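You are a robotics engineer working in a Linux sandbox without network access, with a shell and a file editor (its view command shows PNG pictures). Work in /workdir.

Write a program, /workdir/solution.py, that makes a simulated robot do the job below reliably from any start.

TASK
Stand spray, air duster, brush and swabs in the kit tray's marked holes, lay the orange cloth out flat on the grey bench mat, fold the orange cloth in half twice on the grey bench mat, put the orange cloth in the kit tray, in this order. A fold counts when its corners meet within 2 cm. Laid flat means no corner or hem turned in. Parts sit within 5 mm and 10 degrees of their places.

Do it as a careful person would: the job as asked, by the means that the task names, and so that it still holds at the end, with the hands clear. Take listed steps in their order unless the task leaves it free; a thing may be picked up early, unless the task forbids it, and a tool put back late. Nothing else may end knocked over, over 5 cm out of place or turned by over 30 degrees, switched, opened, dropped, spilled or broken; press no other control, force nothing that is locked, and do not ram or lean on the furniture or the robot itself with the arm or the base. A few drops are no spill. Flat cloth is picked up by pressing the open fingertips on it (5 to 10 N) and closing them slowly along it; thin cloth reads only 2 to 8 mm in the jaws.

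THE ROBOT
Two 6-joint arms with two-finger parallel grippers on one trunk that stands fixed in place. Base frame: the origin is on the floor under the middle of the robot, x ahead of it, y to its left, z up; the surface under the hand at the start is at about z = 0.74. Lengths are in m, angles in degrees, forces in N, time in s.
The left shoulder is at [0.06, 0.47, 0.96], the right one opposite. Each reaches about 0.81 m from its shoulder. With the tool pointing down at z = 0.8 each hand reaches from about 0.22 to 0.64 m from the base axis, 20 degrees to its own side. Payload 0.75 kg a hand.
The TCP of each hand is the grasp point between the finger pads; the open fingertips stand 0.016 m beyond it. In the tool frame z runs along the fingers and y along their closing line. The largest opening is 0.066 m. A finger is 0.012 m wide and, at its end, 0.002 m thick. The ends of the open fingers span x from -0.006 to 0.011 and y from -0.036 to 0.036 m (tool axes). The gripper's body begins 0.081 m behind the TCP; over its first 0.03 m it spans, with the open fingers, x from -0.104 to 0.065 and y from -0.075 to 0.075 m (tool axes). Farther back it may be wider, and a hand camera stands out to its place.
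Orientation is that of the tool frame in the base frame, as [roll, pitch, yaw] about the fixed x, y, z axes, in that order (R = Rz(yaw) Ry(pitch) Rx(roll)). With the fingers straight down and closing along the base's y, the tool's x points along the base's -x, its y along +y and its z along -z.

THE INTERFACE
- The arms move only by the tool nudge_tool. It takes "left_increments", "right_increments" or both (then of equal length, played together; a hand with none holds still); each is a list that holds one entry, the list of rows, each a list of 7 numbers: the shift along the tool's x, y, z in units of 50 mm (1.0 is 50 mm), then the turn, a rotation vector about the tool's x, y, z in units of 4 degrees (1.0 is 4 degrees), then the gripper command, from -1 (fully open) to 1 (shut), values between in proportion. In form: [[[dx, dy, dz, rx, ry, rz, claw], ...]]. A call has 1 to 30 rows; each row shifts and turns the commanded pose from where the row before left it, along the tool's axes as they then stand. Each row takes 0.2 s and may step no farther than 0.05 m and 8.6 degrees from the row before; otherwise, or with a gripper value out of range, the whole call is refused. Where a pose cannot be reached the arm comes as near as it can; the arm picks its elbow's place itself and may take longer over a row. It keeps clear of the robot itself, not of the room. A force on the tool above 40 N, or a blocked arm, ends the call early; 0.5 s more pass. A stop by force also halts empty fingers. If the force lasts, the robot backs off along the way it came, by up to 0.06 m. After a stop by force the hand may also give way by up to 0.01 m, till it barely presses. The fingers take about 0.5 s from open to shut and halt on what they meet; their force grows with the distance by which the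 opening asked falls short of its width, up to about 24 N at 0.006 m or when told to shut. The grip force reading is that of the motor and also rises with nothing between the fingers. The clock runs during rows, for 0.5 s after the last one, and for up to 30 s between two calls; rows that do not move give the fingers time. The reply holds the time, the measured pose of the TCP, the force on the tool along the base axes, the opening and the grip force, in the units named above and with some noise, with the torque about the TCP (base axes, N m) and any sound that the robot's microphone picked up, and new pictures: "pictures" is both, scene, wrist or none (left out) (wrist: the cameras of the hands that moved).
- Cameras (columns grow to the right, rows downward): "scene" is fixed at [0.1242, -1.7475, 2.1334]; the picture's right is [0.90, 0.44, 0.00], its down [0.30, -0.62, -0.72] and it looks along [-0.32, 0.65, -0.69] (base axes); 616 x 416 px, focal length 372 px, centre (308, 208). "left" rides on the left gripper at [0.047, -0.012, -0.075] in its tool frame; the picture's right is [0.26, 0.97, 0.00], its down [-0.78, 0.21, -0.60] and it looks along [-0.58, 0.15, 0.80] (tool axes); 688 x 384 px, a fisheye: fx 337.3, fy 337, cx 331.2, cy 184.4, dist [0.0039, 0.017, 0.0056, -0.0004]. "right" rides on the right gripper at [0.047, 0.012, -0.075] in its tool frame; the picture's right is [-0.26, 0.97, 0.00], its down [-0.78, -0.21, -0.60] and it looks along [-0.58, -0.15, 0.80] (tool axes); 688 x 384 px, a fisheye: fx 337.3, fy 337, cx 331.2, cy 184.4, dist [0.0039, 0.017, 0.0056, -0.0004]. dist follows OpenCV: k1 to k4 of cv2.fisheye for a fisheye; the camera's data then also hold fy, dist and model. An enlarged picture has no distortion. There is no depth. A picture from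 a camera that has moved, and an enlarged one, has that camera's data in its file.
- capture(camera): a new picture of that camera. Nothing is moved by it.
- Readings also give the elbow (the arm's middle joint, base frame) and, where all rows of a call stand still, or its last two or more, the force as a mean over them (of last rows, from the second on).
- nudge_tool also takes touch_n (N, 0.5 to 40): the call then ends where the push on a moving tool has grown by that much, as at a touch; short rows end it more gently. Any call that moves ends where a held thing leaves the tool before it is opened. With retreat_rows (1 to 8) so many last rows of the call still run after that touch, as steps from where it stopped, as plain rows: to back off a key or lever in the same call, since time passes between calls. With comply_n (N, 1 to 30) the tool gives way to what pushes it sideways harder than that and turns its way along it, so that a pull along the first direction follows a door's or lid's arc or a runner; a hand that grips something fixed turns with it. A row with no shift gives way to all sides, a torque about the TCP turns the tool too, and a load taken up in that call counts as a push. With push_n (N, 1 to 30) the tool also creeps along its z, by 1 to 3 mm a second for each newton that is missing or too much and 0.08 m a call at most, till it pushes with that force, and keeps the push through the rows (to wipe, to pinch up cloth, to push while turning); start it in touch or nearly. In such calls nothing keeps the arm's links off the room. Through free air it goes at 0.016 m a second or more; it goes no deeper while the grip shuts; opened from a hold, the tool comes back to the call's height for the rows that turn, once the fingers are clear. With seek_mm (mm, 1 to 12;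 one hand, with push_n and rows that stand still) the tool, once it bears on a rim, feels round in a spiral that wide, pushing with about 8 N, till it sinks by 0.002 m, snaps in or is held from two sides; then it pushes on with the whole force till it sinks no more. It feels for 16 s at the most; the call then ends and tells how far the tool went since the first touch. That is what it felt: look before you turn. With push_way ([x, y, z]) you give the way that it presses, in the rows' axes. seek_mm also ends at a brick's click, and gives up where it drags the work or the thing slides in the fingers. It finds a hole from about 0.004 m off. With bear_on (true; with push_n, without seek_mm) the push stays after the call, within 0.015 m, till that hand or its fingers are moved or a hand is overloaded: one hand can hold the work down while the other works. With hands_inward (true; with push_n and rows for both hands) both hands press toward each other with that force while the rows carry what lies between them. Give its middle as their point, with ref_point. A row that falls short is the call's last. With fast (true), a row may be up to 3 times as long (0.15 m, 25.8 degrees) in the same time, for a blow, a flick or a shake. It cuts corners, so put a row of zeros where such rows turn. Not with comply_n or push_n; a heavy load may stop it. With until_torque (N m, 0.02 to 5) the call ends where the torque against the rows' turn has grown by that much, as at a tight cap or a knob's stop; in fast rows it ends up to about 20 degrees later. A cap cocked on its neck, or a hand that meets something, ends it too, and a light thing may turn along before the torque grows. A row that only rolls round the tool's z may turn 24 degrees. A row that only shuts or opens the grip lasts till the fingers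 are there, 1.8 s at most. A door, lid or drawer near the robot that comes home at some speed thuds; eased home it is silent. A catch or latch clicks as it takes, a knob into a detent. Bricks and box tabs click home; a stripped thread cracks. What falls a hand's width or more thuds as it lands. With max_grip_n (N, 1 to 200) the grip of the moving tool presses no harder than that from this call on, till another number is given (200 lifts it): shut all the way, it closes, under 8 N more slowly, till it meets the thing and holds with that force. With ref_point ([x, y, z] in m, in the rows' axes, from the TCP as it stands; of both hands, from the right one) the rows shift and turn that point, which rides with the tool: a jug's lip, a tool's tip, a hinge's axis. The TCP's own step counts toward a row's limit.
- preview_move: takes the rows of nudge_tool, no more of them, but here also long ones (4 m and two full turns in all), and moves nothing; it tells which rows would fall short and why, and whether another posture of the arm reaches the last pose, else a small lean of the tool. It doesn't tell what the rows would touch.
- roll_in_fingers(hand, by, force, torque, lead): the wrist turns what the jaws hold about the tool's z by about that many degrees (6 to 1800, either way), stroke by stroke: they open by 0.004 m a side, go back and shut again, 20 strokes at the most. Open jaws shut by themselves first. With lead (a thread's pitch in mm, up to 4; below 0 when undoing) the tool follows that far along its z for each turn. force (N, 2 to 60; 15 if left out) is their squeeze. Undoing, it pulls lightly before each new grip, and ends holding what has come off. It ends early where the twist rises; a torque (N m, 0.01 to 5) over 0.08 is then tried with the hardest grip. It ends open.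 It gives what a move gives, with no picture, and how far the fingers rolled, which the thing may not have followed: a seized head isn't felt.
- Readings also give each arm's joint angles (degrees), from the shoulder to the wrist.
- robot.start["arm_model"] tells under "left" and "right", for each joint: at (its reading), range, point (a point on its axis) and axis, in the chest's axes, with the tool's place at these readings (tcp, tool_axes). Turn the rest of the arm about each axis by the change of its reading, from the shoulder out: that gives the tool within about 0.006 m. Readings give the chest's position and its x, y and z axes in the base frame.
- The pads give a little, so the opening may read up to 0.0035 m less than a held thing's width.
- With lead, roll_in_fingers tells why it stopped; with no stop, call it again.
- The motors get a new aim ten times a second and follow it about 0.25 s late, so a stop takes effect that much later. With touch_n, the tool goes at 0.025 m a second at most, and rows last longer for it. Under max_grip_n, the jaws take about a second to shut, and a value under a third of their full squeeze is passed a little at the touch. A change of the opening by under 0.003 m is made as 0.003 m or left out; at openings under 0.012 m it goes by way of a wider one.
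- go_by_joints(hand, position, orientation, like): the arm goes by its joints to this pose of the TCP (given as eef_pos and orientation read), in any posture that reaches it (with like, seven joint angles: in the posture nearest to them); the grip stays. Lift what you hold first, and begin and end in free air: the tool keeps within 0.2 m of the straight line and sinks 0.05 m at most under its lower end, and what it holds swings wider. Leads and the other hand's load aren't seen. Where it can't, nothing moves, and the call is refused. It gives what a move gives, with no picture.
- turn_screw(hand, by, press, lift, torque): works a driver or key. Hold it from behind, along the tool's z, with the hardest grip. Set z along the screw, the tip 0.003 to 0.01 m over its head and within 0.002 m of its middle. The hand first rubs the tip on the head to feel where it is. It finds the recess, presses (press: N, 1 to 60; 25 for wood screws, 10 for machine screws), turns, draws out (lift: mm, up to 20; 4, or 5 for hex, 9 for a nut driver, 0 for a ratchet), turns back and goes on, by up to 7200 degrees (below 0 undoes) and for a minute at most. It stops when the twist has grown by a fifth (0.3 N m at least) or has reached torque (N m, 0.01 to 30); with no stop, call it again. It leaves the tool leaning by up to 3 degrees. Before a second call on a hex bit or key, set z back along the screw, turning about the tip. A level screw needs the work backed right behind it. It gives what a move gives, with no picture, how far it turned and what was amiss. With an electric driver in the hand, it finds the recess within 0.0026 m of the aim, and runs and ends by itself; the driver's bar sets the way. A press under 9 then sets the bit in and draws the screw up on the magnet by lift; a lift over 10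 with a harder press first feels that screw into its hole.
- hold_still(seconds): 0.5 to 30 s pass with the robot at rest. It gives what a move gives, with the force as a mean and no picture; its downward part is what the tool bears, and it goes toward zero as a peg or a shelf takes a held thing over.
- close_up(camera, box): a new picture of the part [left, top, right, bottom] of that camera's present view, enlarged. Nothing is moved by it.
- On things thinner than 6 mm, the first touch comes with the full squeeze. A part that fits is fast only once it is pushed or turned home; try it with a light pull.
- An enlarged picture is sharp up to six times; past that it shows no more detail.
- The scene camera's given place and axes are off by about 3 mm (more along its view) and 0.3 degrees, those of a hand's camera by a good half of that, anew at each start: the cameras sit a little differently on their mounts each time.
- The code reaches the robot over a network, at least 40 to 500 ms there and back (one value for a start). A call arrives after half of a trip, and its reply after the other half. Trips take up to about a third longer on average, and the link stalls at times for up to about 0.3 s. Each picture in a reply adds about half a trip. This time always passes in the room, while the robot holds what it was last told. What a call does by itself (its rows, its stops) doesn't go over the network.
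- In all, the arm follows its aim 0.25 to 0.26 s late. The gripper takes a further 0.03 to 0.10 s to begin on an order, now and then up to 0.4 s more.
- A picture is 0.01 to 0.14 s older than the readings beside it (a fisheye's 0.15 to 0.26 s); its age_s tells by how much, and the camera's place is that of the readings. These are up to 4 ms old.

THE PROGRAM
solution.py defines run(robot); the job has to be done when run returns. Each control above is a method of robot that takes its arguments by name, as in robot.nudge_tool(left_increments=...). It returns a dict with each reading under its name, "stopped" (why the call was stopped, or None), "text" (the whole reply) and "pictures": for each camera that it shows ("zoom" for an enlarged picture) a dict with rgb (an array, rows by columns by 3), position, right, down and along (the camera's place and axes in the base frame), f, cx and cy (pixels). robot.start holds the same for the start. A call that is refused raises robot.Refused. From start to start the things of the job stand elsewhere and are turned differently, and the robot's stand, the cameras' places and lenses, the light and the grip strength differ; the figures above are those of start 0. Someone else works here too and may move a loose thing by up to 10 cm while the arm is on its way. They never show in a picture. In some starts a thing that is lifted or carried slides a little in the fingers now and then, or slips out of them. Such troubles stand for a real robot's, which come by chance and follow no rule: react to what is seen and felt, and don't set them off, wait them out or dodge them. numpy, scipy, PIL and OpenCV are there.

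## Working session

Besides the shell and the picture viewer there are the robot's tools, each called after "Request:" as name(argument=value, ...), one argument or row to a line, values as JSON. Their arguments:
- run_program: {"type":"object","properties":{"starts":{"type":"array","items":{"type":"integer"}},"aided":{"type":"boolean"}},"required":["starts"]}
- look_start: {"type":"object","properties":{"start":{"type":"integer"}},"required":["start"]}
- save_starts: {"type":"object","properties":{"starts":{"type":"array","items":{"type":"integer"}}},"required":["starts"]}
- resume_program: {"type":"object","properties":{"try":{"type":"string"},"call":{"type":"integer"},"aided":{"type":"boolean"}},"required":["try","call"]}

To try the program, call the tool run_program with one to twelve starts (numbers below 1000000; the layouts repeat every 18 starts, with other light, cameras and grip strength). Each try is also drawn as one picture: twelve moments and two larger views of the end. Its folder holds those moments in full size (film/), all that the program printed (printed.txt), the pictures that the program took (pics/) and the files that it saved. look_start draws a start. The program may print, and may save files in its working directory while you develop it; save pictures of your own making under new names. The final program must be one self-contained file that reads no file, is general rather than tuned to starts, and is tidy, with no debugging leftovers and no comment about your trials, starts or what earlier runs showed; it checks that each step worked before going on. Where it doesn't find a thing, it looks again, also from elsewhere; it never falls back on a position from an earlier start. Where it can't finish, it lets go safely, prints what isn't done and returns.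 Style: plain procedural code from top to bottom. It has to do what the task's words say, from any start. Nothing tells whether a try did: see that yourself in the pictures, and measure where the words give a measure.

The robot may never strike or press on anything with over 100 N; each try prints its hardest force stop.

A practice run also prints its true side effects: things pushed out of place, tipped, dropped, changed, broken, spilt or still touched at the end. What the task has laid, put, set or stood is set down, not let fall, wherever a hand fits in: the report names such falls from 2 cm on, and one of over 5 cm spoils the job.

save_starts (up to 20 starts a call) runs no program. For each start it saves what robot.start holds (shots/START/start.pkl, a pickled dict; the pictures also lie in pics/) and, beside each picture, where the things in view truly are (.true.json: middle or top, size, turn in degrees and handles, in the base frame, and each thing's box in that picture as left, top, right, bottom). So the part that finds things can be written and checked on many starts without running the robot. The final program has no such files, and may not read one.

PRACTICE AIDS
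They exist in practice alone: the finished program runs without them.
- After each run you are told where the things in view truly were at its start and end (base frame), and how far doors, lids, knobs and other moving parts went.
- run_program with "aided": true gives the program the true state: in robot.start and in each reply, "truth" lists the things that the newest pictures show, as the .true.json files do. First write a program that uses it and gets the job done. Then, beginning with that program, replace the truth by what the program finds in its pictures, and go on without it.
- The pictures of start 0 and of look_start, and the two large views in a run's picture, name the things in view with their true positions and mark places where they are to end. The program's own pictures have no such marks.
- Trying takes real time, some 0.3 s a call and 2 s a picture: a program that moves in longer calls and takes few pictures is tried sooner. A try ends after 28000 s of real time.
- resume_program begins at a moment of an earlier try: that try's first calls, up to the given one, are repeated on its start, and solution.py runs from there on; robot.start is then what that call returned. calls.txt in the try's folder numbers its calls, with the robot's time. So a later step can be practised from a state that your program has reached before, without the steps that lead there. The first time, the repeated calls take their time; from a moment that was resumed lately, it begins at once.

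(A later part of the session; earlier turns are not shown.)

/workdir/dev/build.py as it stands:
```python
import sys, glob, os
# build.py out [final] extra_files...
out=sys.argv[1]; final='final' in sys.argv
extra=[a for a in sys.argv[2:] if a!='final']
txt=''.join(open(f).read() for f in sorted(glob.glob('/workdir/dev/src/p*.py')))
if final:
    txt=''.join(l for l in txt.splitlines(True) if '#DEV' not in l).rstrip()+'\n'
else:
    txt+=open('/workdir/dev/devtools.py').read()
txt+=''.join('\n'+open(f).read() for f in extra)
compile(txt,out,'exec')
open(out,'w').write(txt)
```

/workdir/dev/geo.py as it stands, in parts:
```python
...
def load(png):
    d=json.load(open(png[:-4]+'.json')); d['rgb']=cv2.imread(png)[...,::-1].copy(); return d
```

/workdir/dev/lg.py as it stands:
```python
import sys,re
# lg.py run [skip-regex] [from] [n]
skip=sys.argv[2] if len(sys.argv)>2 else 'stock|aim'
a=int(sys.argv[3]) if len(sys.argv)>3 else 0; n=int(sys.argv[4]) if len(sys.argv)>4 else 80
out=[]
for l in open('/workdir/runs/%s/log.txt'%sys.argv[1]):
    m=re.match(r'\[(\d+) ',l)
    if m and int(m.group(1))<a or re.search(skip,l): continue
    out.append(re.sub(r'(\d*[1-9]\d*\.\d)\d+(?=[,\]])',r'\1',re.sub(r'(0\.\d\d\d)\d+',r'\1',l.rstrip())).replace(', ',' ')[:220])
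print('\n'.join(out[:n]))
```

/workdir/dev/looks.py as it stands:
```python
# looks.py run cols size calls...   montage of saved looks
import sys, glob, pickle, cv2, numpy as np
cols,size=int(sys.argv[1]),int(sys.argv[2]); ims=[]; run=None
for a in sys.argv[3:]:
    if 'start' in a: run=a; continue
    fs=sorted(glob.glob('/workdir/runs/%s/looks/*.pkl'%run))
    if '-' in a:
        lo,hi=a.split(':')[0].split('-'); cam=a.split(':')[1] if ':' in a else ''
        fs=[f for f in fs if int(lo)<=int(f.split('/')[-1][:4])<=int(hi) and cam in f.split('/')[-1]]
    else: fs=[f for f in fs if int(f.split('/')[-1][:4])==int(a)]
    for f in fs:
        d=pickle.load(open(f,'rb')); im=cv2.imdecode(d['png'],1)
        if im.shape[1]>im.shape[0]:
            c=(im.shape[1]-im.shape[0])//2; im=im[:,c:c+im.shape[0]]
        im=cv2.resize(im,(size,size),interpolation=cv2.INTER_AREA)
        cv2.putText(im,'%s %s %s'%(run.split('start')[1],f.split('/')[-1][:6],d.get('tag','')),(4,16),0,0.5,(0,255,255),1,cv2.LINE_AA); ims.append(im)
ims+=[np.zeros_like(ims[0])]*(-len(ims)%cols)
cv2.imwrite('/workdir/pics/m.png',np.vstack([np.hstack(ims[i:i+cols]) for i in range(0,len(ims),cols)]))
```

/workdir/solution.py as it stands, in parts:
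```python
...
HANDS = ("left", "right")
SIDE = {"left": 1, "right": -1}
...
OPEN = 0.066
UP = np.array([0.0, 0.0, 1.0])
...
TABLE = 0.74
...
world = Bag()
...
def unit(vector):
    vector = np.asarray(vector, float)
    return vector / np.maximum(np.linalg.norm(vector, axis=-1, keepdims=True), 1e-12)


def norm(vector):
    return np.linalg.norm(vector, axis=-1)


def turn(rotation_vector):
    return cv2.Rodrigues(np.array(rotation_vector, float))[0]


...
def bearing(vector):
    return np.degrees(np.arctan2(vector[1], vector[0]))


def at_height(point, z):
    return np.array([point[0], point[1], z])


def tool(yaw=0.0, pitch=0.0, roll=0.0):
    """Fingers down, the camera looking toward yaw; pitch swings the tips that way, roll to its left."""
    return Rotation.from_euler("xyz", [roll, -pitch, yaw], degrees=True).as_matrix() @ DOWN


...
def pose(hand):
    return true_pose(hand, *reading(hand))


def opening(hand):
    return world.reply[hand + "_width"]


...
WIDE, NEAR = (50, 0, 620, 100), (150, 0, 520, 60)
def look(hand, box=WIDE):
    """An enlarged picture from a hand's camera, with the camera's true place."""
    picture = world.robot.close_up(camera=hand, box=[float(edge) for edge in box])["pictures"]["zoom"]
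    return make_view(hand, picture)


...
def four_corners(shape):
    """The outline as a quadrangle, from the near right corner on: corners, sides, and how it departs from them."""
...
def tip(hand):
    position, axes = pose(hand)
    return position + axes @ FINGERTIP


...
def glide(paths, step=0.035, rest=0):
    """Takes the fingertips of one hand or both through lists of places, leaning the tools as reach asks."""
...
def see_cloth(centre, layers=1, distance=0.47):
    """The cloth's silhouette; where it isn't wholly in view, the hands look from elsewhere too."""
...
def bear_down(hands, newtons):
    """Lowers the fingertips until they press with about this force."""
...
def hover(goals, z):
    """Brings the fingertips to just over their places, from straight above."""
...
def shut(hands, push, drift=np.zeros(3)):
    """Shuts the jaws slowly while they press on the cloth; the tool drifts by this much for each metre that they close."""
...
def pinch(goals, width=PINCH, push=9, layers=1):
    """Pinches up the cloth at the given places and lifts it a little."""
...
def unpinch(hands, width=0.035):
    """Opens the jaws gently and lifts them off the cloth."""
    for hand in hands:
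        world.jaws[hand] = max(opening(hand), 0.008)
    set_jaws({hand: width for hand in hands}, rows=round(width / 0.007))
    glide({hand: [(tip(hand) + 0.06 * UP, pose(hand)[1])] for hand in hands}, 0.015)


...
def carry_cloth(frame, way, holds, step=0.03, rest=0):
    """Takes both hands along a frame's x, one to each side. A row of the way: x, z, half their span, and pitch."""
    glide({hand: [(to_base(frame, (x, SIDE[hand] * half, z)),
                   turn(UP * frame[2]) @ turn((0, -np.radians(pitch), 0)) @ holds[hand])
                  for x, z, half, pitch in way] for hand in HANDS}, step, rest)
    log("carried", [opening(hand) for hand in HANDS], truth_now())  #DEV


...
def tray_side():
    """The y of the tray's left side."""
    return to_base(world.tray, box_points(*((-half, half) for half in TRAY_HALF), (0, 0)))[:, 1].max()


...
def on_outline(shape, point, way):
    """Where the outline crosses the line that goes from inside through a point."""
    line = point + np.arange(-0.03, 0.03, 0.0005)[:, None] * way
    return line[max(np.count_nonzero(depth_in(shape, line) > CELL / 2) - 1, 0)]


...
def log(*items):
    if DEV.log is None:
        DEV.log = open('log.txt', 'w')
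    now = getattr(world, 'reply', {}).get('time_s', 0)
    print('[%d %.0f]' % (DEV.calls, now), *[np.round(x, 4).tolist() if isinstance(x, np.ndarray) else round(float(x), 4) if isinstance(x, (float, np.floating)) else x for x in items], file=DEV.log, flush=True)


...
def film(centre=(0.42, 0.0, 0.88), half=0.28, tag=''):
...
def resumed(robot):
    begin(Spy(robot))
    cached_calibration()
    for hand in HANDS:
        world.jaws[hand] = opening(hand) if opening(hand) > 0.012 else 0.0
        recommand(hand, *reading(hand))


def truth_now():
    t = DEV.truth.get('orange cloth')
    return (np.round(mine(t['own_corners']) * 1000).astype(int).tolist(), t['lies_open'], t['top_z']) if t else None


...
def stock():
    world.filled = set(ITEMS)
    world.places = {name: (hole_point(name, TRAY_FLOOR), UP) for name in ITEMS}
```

```bash
cd /workdir && cat > dev/e18.py <<'EOF'
def run(robot):
    resumed(robot)
    stock()
    shape = see_cloth((0.42, 0.06), 2)
    corners = four_corners(shape).corners
    along = unit(corners[1:3].sum(0) - corners[::3].sum(0))
    across = np.cross(UP, along)
    closed = on_outline(shape, corners[:2].mean(0), -across) + 0.005 * along
    opened = on_outline(shape, corners[2:].mean(0), across) + 0.005 * along
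    holds = {hand: tool(90 * SIDE[hand], -pitch) for hand, pitch in zip(HANDS, (12, 8))}
    axes = {hand: turn(UP * np.radians(bearing(along))) @ holds[hand] for hand in HANDS}
    # left waits and watches from the open side
    world.jaws['left'] = OPEN
    spy = turn(UP * np.radians(bearing(along))) @ tool(-90, 35)
    glide({'left': [(at_height(opened + 0.12 * across, 0.93), pose('left')[1]), (at_height(opened + 0.12 * across, 0.83), spy)]}, 0.04, rest=2)
    look('left', WIDE)
    pinch({'right': (closed + 0.015 * across, axes['right'])}, 0.06, layers=2)
    log('after right', truth_now())
    look('left', WIDE)
    glide({'right': [(at_height(tip('right'), TABLE + 0.055), axes['right'])]}, 0.012, rest=2)
    look('left', WIDE)
    log('after lift', truth_now())
    world.jaws['left'] = 0.06
    point = opened - 0.018 * across
    hover({'left': (point, axes['left'])}, TABLE + 0.012)
    look('left', WIDE)
    bear_down(['left'], 9)
    shut(['left'], 9)
    glide({'left': [(tip('left') + 0.04 * UP, axes['left'])]}, 0.012, rest=2)
    log('left', opening('left'), opening('right'), truth_now())
    look('left', WIDE); look('right', WIDE)
    points = {hand: tip(hand) for hand in HANDS}
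    here = (*(points["left"] + points["right"])[:2] / 2, np.radians(bearing(along)))
    half = norm((points["left"] - points["right"])[:2]) / 2 + 0.004
    carry_cloth(here, [(0, 0.84, half, 0), (0, 0.92, half, 0)], holds, 0.025)
    there = (0.42, max(0.04, tray_side() + 0.2), 0.0)
    carry_cloth(there, [(0.085, 0.92, half, 0)], holds, rest=3)
    film((0.48, there[1], 0.85), 0.15, tag="hang2")
    carry_cloth(there, [(0.05, 0.885, half, 0), (-0.055, 0.795, half, 10), (-0.11, 0.772, half, 12)], holds, 0.025)
    unpinch(HANDS)
    see_cloth((0.38, there[1]), 3, 0.34)
EOF
python3 dev/build.py solution.py dev/e18.py
```

```text
(no output)
```

Request:
resume_program(
  try="033_start4",
  call=305,
  aided=true,
)

```text
start 4: the program ran to its end; ended at 495 s after 38 calls; force stops 0; side effects: none; picture: runs/043_start4/film.png
truly, at the start (base frame, m): screen spray bottle middle [0.259, 0.098, 0.795], turned 136.0 degrees; air duster can middle [0.602, 0.207, 0.802], turned -110.0 degrees; keyboard brush middle [0.29, 0.163, 0.788], turned -58.0 degrees; swab tube middle [0.378, 0.142, 0.783], turned -144.0 degrees; orange cloth middle [0.449, -0.031, 0.759], its own corners [[0.348, 0.009, 0.767], [0.433, -0.053, 0.743], [0.527, -0.183, 0.748], [0.535, 0.1, 0.745]], 38% lying open; grey bench mat top [0.484, -0.048, 0.74], turned -90.0 degrees; kit tray top [0.315, -0.29, 0.744], turned -90.0 degrees; kit tray middle [0.355, -0.29, 0.757], turned -90.0 degrees
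truly, at the end (base frame, m): screen spray bottle middle [0.473, -0.211, 0.799], turned 98.0 degrees; air duster can middle [0.471, -0.267, 0.806], turned -105.0 degrees; keyboard brush middle [0.471, -0.323, 0.792], turned -67.0 degrees; swab tube middle [0.471, -0.371, 0.787], turned -132.0 degrees; orange cloth middle [0.358, 0.035, 0.753], its own corners [[0.41, 0.116, 0.743], [0.443, 0.102, 0.743], [0.446, 0.09, 0.748], [0.433, 0.108, 0.754]], 28% lying open; grey bench mat top [0.484, -0.048, 0.74], turned -90.0 degrees; kit tray top [0.315, -0.29, 0.744], turned -90.0 degrees; kit tray middle [0.355, -0.29, 0.757], turned -90.0 degrees
```

```bash
cd /workdir; python3 dev/lg.py 043_start4 'xxx' 0 60; python3 dev/looks.py 4 400 043_start4 0-99
```

```text
[5 429] SEEN cover 0.51 mid [405 60] sides [316 151 314 153] diag [347 351] bends [85 85 69 82] dent 1 bulge 7 turn 0
[5 429]   TRUE 0.51 top 0.759 sides [4 318 18 317] diag [319 316] [[246 134 756] [247 130 748] [565 118 744] [563 136 743]]
[12 443] down [('right' array([ 0.153 -2.2  2.8]) np.float64(11.3))]
[14 448] pinched [0.005]
[14 448] after right ([[251 120 756] [249 122 751] [563 115 743] [558 122 746]] 0.48 0.765)
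[17 450] after lift ([[255 120 756] [252 122 751] [558 106 743] [552 111 747]] 0.46 0.789)
[26 472] left 0.007 0.005 ([[279 130 753] [263 126 753] [543 111 743] [527 122 747]] 0.44 0.794)
[29 475] carried [0.007 0.005] ([[391 138 778] [394 123 756] [429 109 757] [427 128 781]] 0.11 0.921)
[30 477] carried [0.007 0.005] ([[483 127 791] [486 111 768] [533 96 768] [528 115 792]] 0.11 0.932)
[31 477] hang2 cloth [[0.48 0.127 0.791] [0.482 0.111 0.768] [0.526 0.096 0.766] [0.522 0.114 0.791]] 0.11 0.932
[32 480] carried [0.007 0.005] ([[413 113 743] [446 100 743] [449 88 748] [436 106 753]] 0.25 0.782)
[37 495] SEEN cover 0.27 mid [362 33] sides [151 157 162 147] diag [208 227] bends [52 86 47 72] dent 2 bulge 10 turn -4
[37 495]   TRUE 0.28 top 0.776 sides [36 12 22 24] diag [44 12] [[413 113 743] [446 99 743] [449 87 748] [436 105 754]] SPREAD 44
```

View /workdir/pics/m.png

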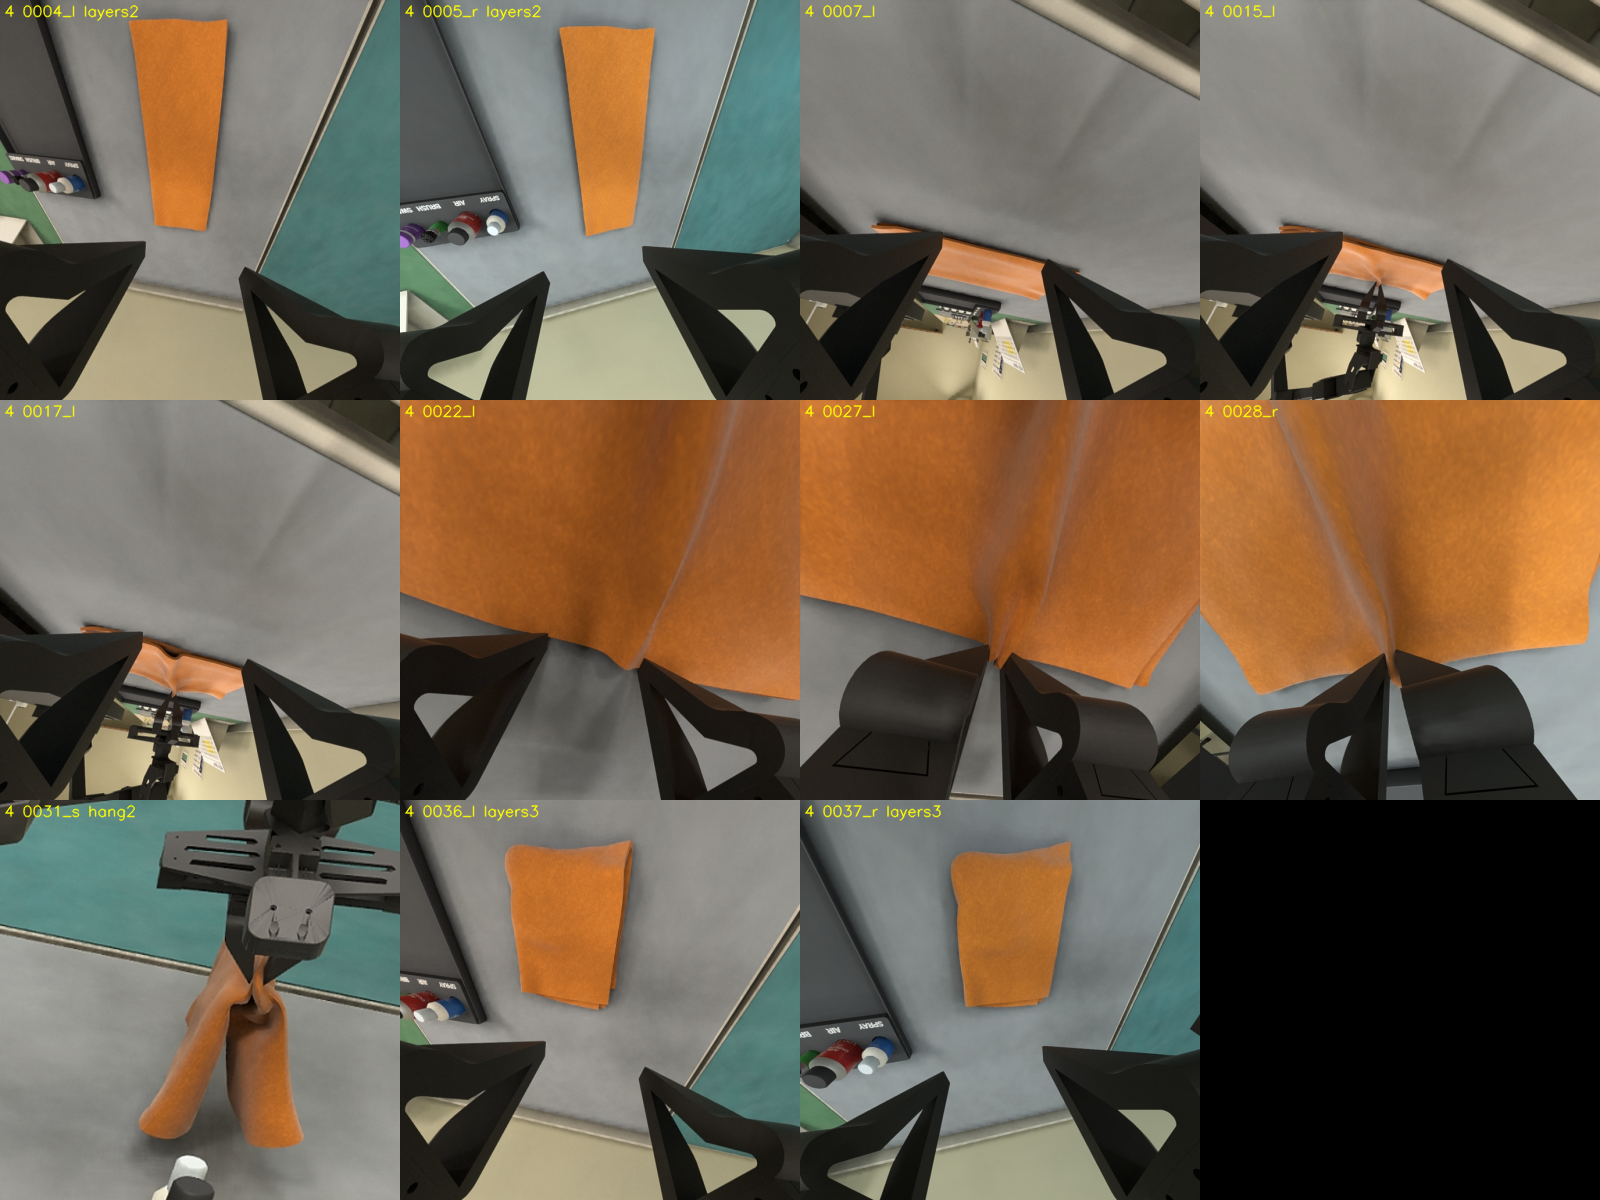

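```bash
cd /workdir && for r in 035_start4 040_start4; do echo == $r; python3 dev/lg.py $r 'TEXT' 0 60 | cut -c1-200; done; grep -h -A14 "FLAT" runs/039*/log.txt runs/042*/log.txt | grep -E "FLAT|down|TRUE|SEEN|carried" | cut -c1-230 | head -70
```

```text
== 035_start4
[4 427] strip [0.403 -0.016 0.74] [0.405 0.142 0.74] 0.159
[9 442] pinch left 0.04 [-3.9 1.6 8.6 np.float64(7.1)] [0.7 1.3 8.4 4.5 0.005] lifted 0.004
[11 444] peeled cloth [[0.272 0.152 0.75] [0.248 0.129 0.751] [0.564 0.119 0.744] [0.526 0.152 0.743]] 0.48 0.772
[16 455] exposed cloth [[0.271 0.152 0.751] [0.248 0.129 0.751] [0.565 0.119 0.744] [0.528 0.152 0.743]] 0.49 0.773
[16 455] edge moved -0.005
[16 455] gap 0.040 [np.float64(17.383828531084042) np.float64(19.174288701572095)]
[23 464] STOP stopped in row 5 (right hand): the held thing left the tool; the commanded pose is now the measured one
[28 471] pinch left 0.05 [-1.4 1.1 5.7 np.float64(9.3)] [2.2 -0.5 5.5 10.7 0.005] lifted 0.005
[28 471] pinch right 0.05 [-0.3 -2.7 5.2 np.float64(7.3)] [2.7 -1.8 5.3 6.9 0.007] lifted 0.007
[30 471] gripped cloth [[0.282 0.149 0.753] [0.266 0.133 0.75] [0.545 0.128 0.744] [0.517 0.15 0.743]] 0.46 0.79
[33 476] hang2 cloth [[0.474 0.078 0.781] [0.483 0.078 0.776] [0.509 0.086 0.773] [0.518 0.092 0.792]] 0.11 0.937
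[35 479] laid2 cloth [[0.437 0.082 0.743] [0.449 0.086 0.743] [0.454 0.088 0.751] [0.45 0.091 0.757]] 0.24 0.784
[41 493] fold2 cloth [[0.437 0.082 0.743] [0.449 0.086 0.743] [0.455 0.088 0.751] [0.45 0.092 0.757]] 0.25 0.783
[41 493] apart [[-11.0 -5.0] [1.0 -1.0] [7.0 1.0] [2.0 5.0]] max 0.019
== 040_start4
[5 429] SEEN cover 0.51 mid [405 60] sides [316 151 314 153] diag [347 351] bends [85 85 69 82] dent 1 bulge 7 turn 0
[5 429]   TRUE 0.51 top 0.759 sides [4 318 18 317] diag [319 316] [[246 134 756] [247 130 748] [565 118 744] [563 136 743]]
[10 438] down [('left' array([-0.845  0.533  8.0]) np.float64(5.9))]
[12 442] pinched [0.003]
[17 450] bare -0.005 ([[293 155 751] [252 130 754] [565 119 744] [529 152 743]] 0.49 0.769)
[17 450] gap 0.051
[22 459] down [('left' array([-3.4  3.2  4.9]) np.float64(8.0)) ('right' array([-0.286 -2.5  2.537 ]) np.float64(11.3))]
[24 468] pinched [0.003 0.006]
[25 470] carried [0.003 0.004] ([[385 127 757] [391 129 757] [414 131 756] [421 148 776]] 0.1 0.915)
[26 472] carried [0.003 0.004] ([[490 107 767] [496 107 767] [522 108 767] [528 122 786]] 0.11 0.93)
[27 472] hang2 cloth [[0.485 0.107 0.767] [0.49 0.107 0.767] [0.515 0.108 0.766] [0.523 0.122 0.785]] 0.1 0.93
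[28 476] carried [0.003 0.004] ([[435 98 743] [444 104 743] [447 106 751] [446 117 754]] 0.26 0.782)
[33 490] SEEN cover 0.26 mid [373 33] sides [160 156 149 153] diag [217 219] bends [63 77 73 66] dent 2 bulge 10 turn 1
[33 490]   TRUE 0.27 top 0.776 sides [11 4 10 21] diag [15 13] [[435 98 743] [444 104 743] [447 107 752] [444 117 755]] SPREAD 21
[33 490] folded_twice True
[310 395] FLAT
[317 406] down [('left', array([-0.3634,  0.8745,  4.5369]), np.float64(9.2)), ('right', array([-0.6043,  0.6312,  2.1191]), np.float64(11.6))]
[320 416] carried [0.0053, 0.0053] ([[441, -144, 754], [458, -140, 752], [479, 173, 755], [460, 170, 752]], 0.09, 0.909)
[321 419] carried [0.0053, 0.005] ([[284, -4, 772], [301, -16, 770], [535, 187, 772], [521, 199, 769]], 0.1, 0.927)
[322 422] carried [0.0053, 0.0053] ([[256, 189, 767], [260, 168, 766], [573, 166, 753], [570, 178, 751]], 0.07, 0.92)
[323 426] carried [0.0053, 0.0053] ([[262, 135, 752], [266, 131, 743], [581, 127, 744], [577, 141, 750]], 0.5, 0.774)
[329 438] SEEN cover 0.52 mid [424, 64] sides [321, 157, 314, 151] diag [355, 351] bends [95, 82, 68, 85] dent 5 bulge 6 turn 0 
[329 438]   TRUE 0.52 top 0.764 sides [6, 315, 16, 315] diag [319, 311] [[262, 135, 752], [266, 131, 743], [581, 127, 744], [577, 142, 749]]
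[335 446] down [('left', array([ 0.1388, -1.7332,  9.4961]), np.float64(8.6))]
[351 478] down [('left', array([-0.9468,  0.0091,  9.3277]), np.float64(7.7)), ('right', array([ 2.4367, -1.3436,  5.8109]), np.float64(8.0))]
[429 610] FLAT
[433 618] down [('left', array([-2.2325,  1.9564,  4.391 ]), np.float64(9.7)), ('right', array([-1.4206, -2.5007,  2.0793]), np.float64(10.6))]
[436 629] carried [0.0042, 0.0042] ([[474, 186, 745], [492, -129, 743], [448, -130, 749], [464, 181, 744]], 0.15, 0.901)
[437 632] carried [0.0042, 0.0042] ([[535, 194, 765], [309, -23, 751], [286, 6, 756], [519, 206, 764]], 0.09, 0.92)
[438 636] carried [0.0042, 0.0042] ([[565, 172, 743], [254, 162, 759], [259, 211, 764], [562, 204, 743]], 0.09, 0.914)
[439 639] carried [0.0039, 0.0045] ([[577, 133, 743], [259, 130, 744], [256, 129, 754], [573, 143, 750]], 0.5, 0.77)
[445 655] SEEN cover 0.52 mid [420, 63] sides [317, 154, 316, 151] diag [353, 350] bends [84, 85, 80, 76] dent 2 bulge 8 turn 2 
[445 655]   TRUE 0.52 top 0.757 sides [318, 2, 316, 11] diag [320, 314] [[577, 133, 743], [259, 130, 744], [257, 130, 756], [573, 143, 750]]
[448 662] down [('left', array([-1.693 ,  3.6197,  9.1779]), np.float64(6.2))]
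[460 680] down [('left', array([-2.3888,  2.0502,  7.7068]), np.float64(9.1)), ('right', array([-3.2884, -2.5864,  4.7224]), np.float64(7.6))]
[279 357] FLAT
[286 367] down [('left', array([ 0.5973, -0.5759,  3.1164]), np.float64(11.1)), ('right', array([-0.2185,  1.7561,  2.3879]), np.float64(9.1))]
[289 378] carried [0.0056, 0.0052] ([[379, 171, 758], [409, -136, 757], [426, -136, 756], [414, 177, 754]], 0.09, 0.914)
[290 380] carried [0.0056, 0.0052] ([[509, 203, 770], [284, -6, 780], [297, -20, 777], [533, 186, 770]], 0.08, 0.935)
[291 384] carried [0.0056, 0.0052] ([[567, 196, 753], [260, 194, 779], [259, 176, 774], [573, 175, 750]], 0.09, 0.927)
[292 387] carried [0.0056, 0.0052] ([[578, 132, 751], [264, 133, 761], [262, 127, 745], [580, 126, 745]], 0.48, 0.773)
[298 400] SEEN cover 0.52 mid [422, 59] sides [319, 156, 313, 154] diag [351, 353] bends [80, 91, 66, 74] dent 1 bulge 7 turn -0 
[298 400]   TRUE 0.5 top 0.761 sides [314, 6, 318, 7] diag [316, 316] [[578, 132, 751], [264, 133, 761], [262, 127, 745], [580, 125, 745]]
[305 410] down [('left', array([-0.1682, -1.5435,  8.1988]), np.float64(9.3))]
[323 438] down [('left', array([ 0.5005, -1.2136,  6.9908]), np.float64(9.0)), ('right', array([-0.3913, -2.4691,  4.7676]), np.float64(8.4))]
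[397 580] FLAT
[401 589] down [('left', array([-0.8233, -0.7282,  3.7435]), np.float64(7.7)), ('right', array([-1.5905, -3.2323,  2.0297]), np.float64(8.0))]
[408 600] carried [0.004, 0.004] ([[457, 192, 755], [471, 194, 755], [475, -119, 754], [446, -121, 757]], 0.11, 0.91)
[409 602] carried [0.004, 0.0038] ([[525, 205, 771], [535, 197, 774], [308, -16, 764], [287, 1, 767]], 0.11, 0.929)
[410 606] carried [0.004, 0.0038] ([[571, 197, 754], [573, 184, 754], [259, 173, 769], [255, 201, 782]], 0.13, 0.923)
[411 609] carried [0.004, 0.0038] ([[580, 137, 743], [580, 123, 743], [264, 129, 743], [263, 135, 754]], 0.49, 0.777)
[417 626] SEEN cover 0.51 mid [425, 65] sides [319, 153, 314, 150] diag [349, 352] bends [94, 93, 63, 77] dent 3 bulge 10 turn -1 
[417 626]   TRUE 0.51 top 0.766 sides [14, 316, 6, 317] diag [316, 317] [[580, 137, 743], [580, 123, 743], [264, 129, 743], [263, 135, 754]]
[425 637] down [('left', array([ 0.6193, -0.2532,  7.7593]), np.float64(8.3))]
[444 668] down [('left', array([ 0.7122, -0.4029,  6.9182]), np.float64(10.1)), ('right', array([ 6.8565, -3.3767,  7.1259]), np.float64(7.4))]
[397 544] FLAT
[404 554] down [('left', array([ 1.2688, -0.2589,  1.0512]), np.float64(13.7)), ('right', array([-0.9271,  0.9508,  2.247 ]), np.float64(11.2))]
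[407 566] carried [0.004, 0.004] ([[350, -14, 757], [365, -10, 754], [378, 301, 764], [346, 298, 766]], 0.1, 0.92)
[408 568] carried [0.004, 0.004] ([[289, 44, 777], [301, 37, 775], [529, 248, 774], [521, 254, 775]], 0.1, 0.933)
[409 572] carried [0.004, 0.004] ([[260, 242, 774], [263, 229, 773], [577, 226, 770], [573, 242, 769]], 0.08, 0.927)
[410 576] carried [0.004, 0.004] ([[263, 191, 750], [266, 187, 743], [584, 174, 743], [579, 190, 745]], 0.49, 0.778)
[416 589] SEEN cover 0.51 mid [422, 117] sides [319, 140, 316, 152] diag [352, 346] bends [100, 77, 61, 80] dent 7 bulge 10 turn -1 
[416 589]   TRUE 0.5 top 0.777 sides [5, 318, 17, 316] diag [321, 313] [[263, 191, 749], [266, 187, 743], [584, 174, 743], [579, 190, 745]]
[422 599] down [('left', array([0.4782, 0.8137, 4.6072]), np.float64(7.7)), ('right', array([2.1577, 2.2431, 7.7075]), np.float64(7.2))]
[435 623] carried [0.0074, 0.0052] ([[600, -2, 1035], [521, 97, 829], [594, 269, 1048], [592, 260, 1047]], 0.25, 1.071)
[257 365] FLAT
[264 376] down [('left', array([-0.083 ,  0.3811,  4.1876]), np.float64(8.6)), ('right', array([1.6961, 0.1946, 2.9061]), np.float64(9.0))]
[272 388] carried [0.0062, 0.0054] ([[375, 153, 770], [406, -153, 757], [417, -165, 756], [420, 148, 743]], 0.13, 0.912)
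[273 390] carried [0.0042, 0.0053] ([[515, 211, 787], [311, -20, 773], [310, -36, 774], [524, 193, 759]], 0.09, 0.931)
[274 394] carried [0.0042, 0.0054] ([[576, 202, 771], [263, 192, 770], [254, 182, 769], [559, 185, 743]], 0.11, 0.923)
[275 398] carried [0.0042, 0.0054] ([[586, 117, 751], [270, 136, 753], [256, 131, 745], [574, 131, 743]], 0.49, 0.776)
[281 416] SEEN cover 0.52 mid [421, 59] sides [318, 142, 330, 148] diag [354, 356] bends [78, 69, 65, 57] dent 7 bulge 16 turn -1 
[281 416]   TRUE 0.52 top 0.758 sides [317, 15, 318, 18] diag [330, 304] [[586, 117, 751], [270, 136, 753], [256, 130, 745], [574, 130, 743]] 
[287 426] down [('left', array([ 0.3901, -0.7519,  7.0653]), np.float64(9.9)), ('right', array([2.6444, 1.3983, 7.8295]), np.float64(7.4))]
[291 444] carried [0.0069, 0.0061] ([[692, -162, 961], [678, 150, 953], [675, 175, 943], [659, -130, 882]], 0.16, 1.067)
[339 531] FLAT
[346 542] down [('left', array([ 0.0019, -0.3214,  4.1573]), np.float64(10.9)), ('right', array([-0.2466, -0.596 ,  2.5016]), np.float64(9.7))]
[349 554] carried [0.0043, 0.0056] ([[403, -157, 761], [382, 156, 774], [411, 145, 743], [411, -166, 759]], 0.09, 0.916)
[350 556] carried [0.0045, 0.0056] ([[299, -11, 777], [517, 213, 789], [524, 189, 759], [296, -22, 777]], 0.08, 0.933)
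[351 560] carried [0.0045, 0.0056] ([[265, 185, 769], [579, 185, 771], [566, 176, 743], [254, 180, 772]], 0.08, 0.924)
[352 564] carried [0.0045, 0.0056] ([[270, 138, 748], [587, 116, 748], [576, 136, 743], [260, 130, 743]], 0.49, 0.777)
[358 582] SEEN cover 0.51 mid [423, 61] sides [320, 138, 317, 157] diag [353, 349] bends [85, 79, 61, 46] dent 6 bulge 17 turn -1 
[358 582]   TRUE 0.52 top 0.759 sides [318, 21, 316, 12] diag [306, 327] [[270, 137, 747], [587, 116, 749], [576, 134, 743], [260, 130, 743]] 
[366 593] down [('left', array([ 0.9361, -0.6382,  6.6357]), np.float64(8.1)), ('right', array([1.3959, 2.7007, 9.3458]), np.float64(8.2))]
[371 612] carried [0.0077, 0.0027] ([[682, 162, 957], [695, -150, 941], [703, -120, 878], [678, 179, 953]], 0.2, 1.066)
```

```bash
cd /workdir && python3 - <<'EOF'
import pickle, cv2, numpy as np, glob
def ld(n):
    f=glob.glob('runs/043_start4/looks/%04d_*.pkl'%n)[0]; return cv2.imdecode(pickle.load(open(f,'rb'))['png'],1)
a=cv2.resize(ld(17)[370:530,120:440],None,fx=3,fy=3,interpolation=cv2.INTER_CUBIC)
b=cv2.resize(ld(7)[370:530,120:440],None,fx=3,fy=3,interpolation=cv2.INTER_CUBIC)
c=ld(22); d=ld(36)[40:400,150:430]; d=cv2.resize(d,(535,688),interpolation=cv2.INTER_CUBIC)
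top=np.hstack([b,a]); bot=np.hstack([c,ld(27),d]); bot=cv2.resize(bot,(1920,688))
cv2.imwrite('pics/m.png',np.vstack([top,bot]))
EOF
```

```text
(no output)
```

View /workdir/pics/m.png

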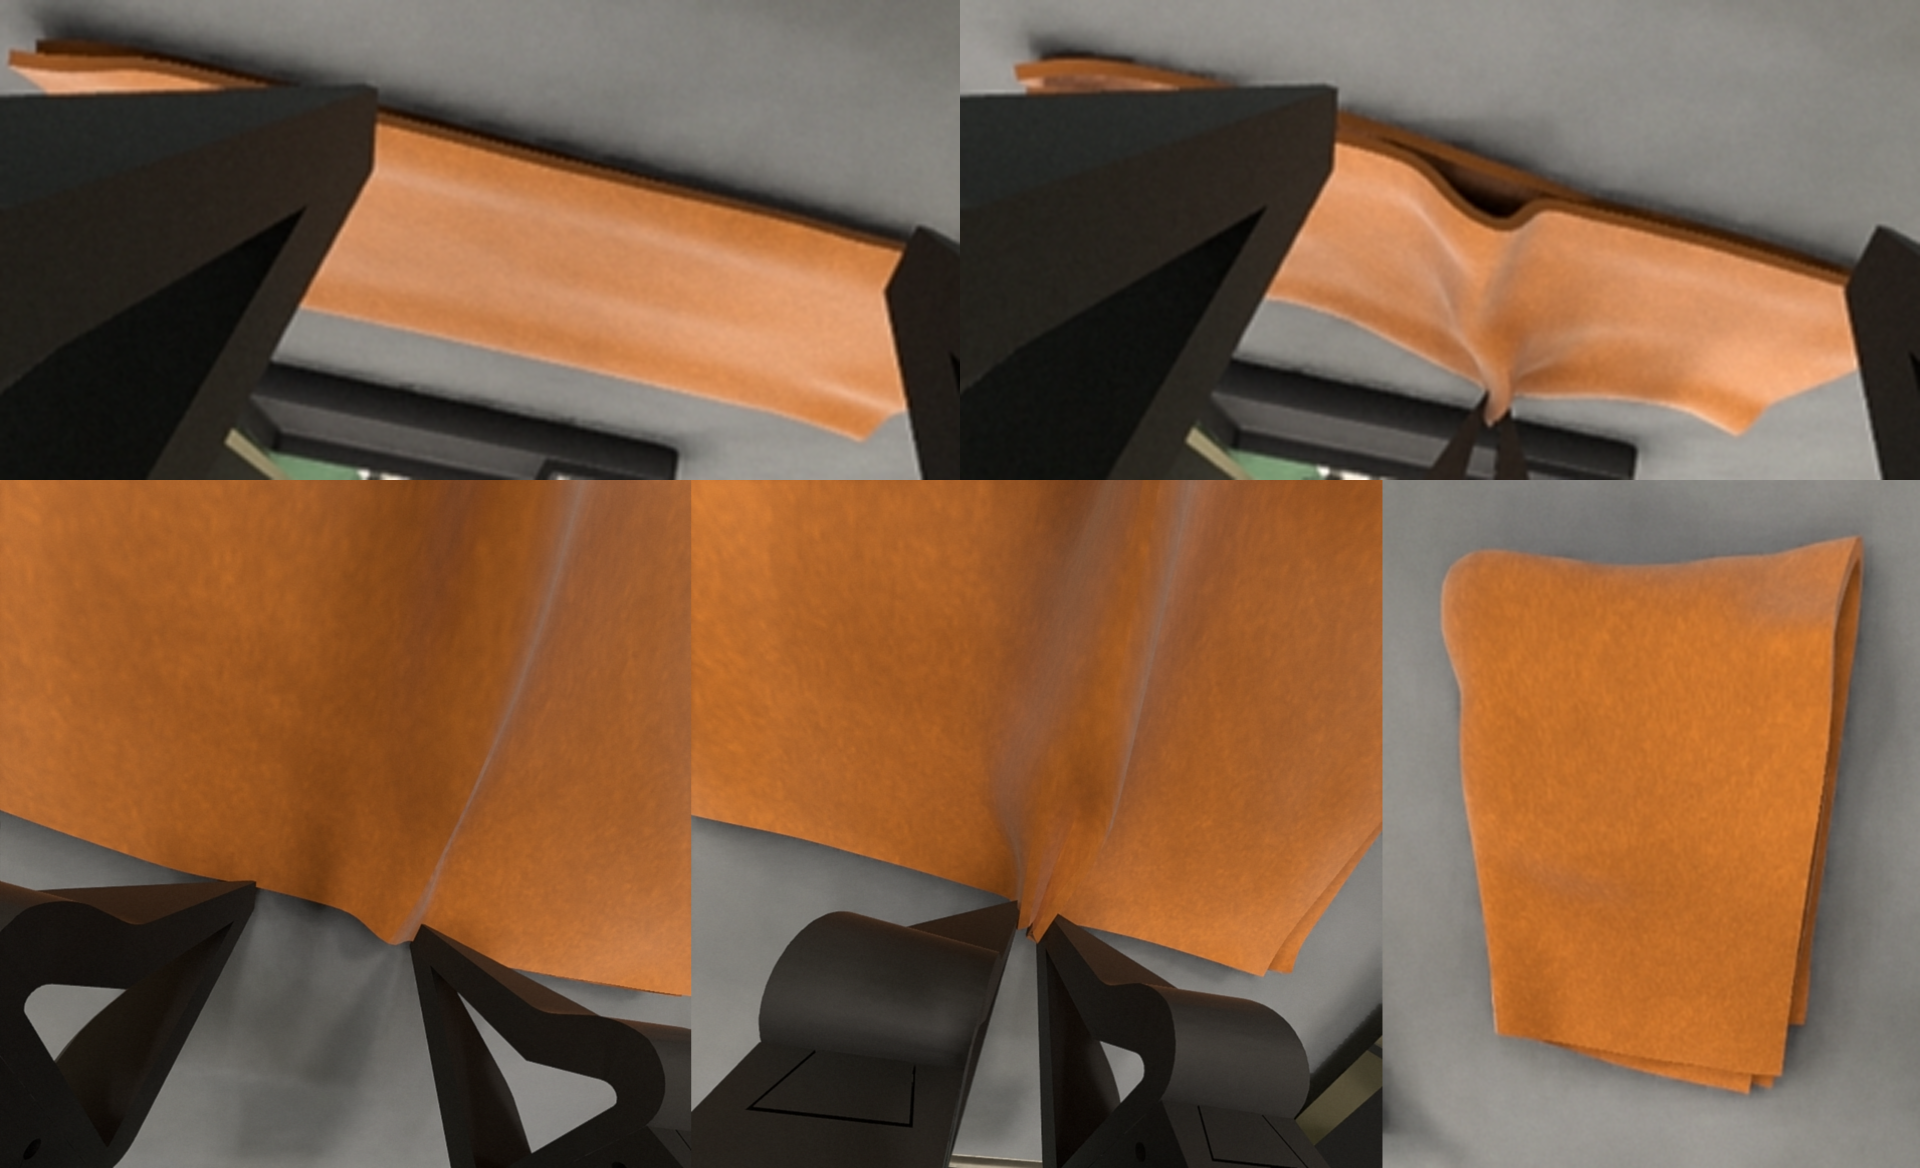

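```bash
cd /workdir
cat > dev/e19.py <<'EOF'
def run(robot):
    resumed(robot)
    stock()
    shape = see_cloth((0.42, 0.06), 2)
    corners = four_corners(shape).corners
    along = unit(corners[1:3].sum(0) - corners[::3].sum(0))
    across = np.cross(UP, along)
    closed = on_outline(shape, corners[:2].mean(0), -across) + 0.002 * along
    opened = on_outline(shape, corners[2:].mean(0), across) + 0.002 * along
    holds = {hand: tool(90 * SIDE[hand], -pitch) for hand, pitch in zip(HANDS, (12, 8))}
    axes = {hand: turn(UP * np.radians(bearing(along))) @ holds[hand] for hand in HANDS}
    world.jaws['left'] = OPEN
    spy = turn(UP * np.radians(bearing(along))) @ tool(-90, 55)
    glide({'left': [(at_height(opened + 0.1 * across, 0.93), pose('left')[1]), (at_height(opened + 0.09 * across, 0.85), spy)]}, 0.04, rest=2)
    look('left', WIDE)
    pinch({'right': (closed + 0.015 * across, axes['right'])}, 0.05, layers=2)
    for h, d in ((0.05, 0), (0.07, 0.005), (0.09, 0.015), (0.11, 0.03), (0.13, 0.05), (0.15, 0.08), (0.17, 0.1)):
        glide({'right': [(at_height(closed + (0.015 + d) * across, TABLE + h), axes['right'])]}, 0.012, rest=2)
        look('left', WIDE)
        log('lift', h, truth_now())
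EOF
python3 dev/build.py solution.py dev/e19.py
```

```text
(no output)
```

Request:
resume_program(
  try="033_start4",
  call=305,
  aided=true,
)

```text
start 4: the program ran to its end; ended at 468 s after 36 calls; force stops 0; side effects: kit cloth is still touched; picture: runs/044_start4/film.png
truly, at the start (base frame, m): screen spray bottle middle [0.259, 0.098, 0.795], turned 136.0 degrees; air duster can middle [0.602, 0.207, 0.802], turned -110.0 degrees; keyboard brush middle [0.29, 0.163, 0.788], turned -58.0 degrees; swab tube middle [0.378, 0.142, 0.783], turned -144.0 degrees; orange cloth middle [0.449, -0.031, 0.759], its own corners [[0.348, 0.009, 0.767], [0.433, -0.053, 0.743], [0.527, -0.183, 0.748], [0.535, 0.1, 0.745]], 38% lying open; grey bench mat top [0.484, -0.048, 0.74], turned -90.0 degrees; kit tray top [0.315, -0.29, 0.744], turned -90.0 degrees; kit tray middle [0.355, -0.29, 0.757], turned -90.0 degrees
truly, at the end (base frame, m): screen spray bottle middle [0.473, -0.211, 0.799], turned 98.0 degrees; air duster can middle [0.471, -0.267, 0.806], turned -105.0 degrees; keyboard brush middle [0.471, -0.323, 0.792], turned -67.0 degrees; swab tube middle [0.471, -0.371, 0.787], turned -132.0 degrees; orange cloth middle [0.401, 0.114, 0.81], its own corners [[0.332, 0.126, 0.748], [0.31, 0.102, 0.752], [0.499, 0.111, 0.743], [0.481, 0.156, 0.743]], 21% lying open; grey bench mat top [0.484, -0.048, 0.74], turned -90.0 degrees; kit tray top [0.315, -0.29, 0.744], turned -90.0 degrees; kit tray middle [0.355, -0.29, 0.757], turned -90.0 degrees
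```

```bash
cd /workdir; python3 dev/lg.py 044_start4 'xxx' 0 60; cat > dev/flip.py <<'EOF'
import sys, cv2
im=cv2.imread('/workdir/pics/m.png'); n=int(sys.argv[1])
for r in range(0,im.shape[0],n):
    for c in range(0,im.shape[1],n): im[r:r+n,c:c+n]=im[r:r+n,c:c+n][::-1,::-1].copy()
cv2.imwrite('/workdir/pics/m.png',im)
EOF
python3 dev/looks.py 4 480 044_start4 6-99; python3 dev/flip.py 480
```

```text
[5 429] SEEN cover 0.51 mid [405 60] sides [316 151 314 153] diag [347 351] bends [85 85 69 82] dent 1 bulge 7 turn 0
[5 429]   TRUE 0.51 top 0.759 sides [4 318 18 317] diag [319 316] [[246 134 756] [247 130 748] [565 118 744] [563 136 743]]
[12 443] down [('right' array([ 0.001 -2.6  3.1]) np.float64(10.5))]
[13 443] STOP stopped in row 5 (right hand): the held thing left the tool; the commanded pose is now the measured one
[14 446] STOP stopped in row 1 (right hand): the held thing left the tool; the commanded pose is now the measured one
[21 454] pinched [0.004]
[23 456] lift 0.05 ([[252 123 756] [250 124 751] [564 118 743] [556 127 747]] 0.48 0.797)
[25 458] lift 0.07 ([[254 121 756] [252 121 751] [561 112 743] [551 122 747]] 0.46 0.813)
[27 460] lift 0.09 ([[264 110 756] [259 109 751] [555 102 743] [545 113 747]] 0.41 0.844)
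[29 461] lift 0.11 ([[281 104 754] [270 98 753] [545 91 743] [535 105 748]] 0.35 0.871)
[31 463] lift 0.13 ([[286 103 754] [273 96 754] [541 88 743] [531 103 748]] 0.33 0.875)
[33 466] lift 0.15 ([[309 113 750] [288 91 753] [521 89 743] [507 123 744]] 0.26 0.902)
[35 468] lift 0.17 ([[335 123 748] [313 99 752] [502 108 743] [484 153 743]] 0.21 0.917)
```

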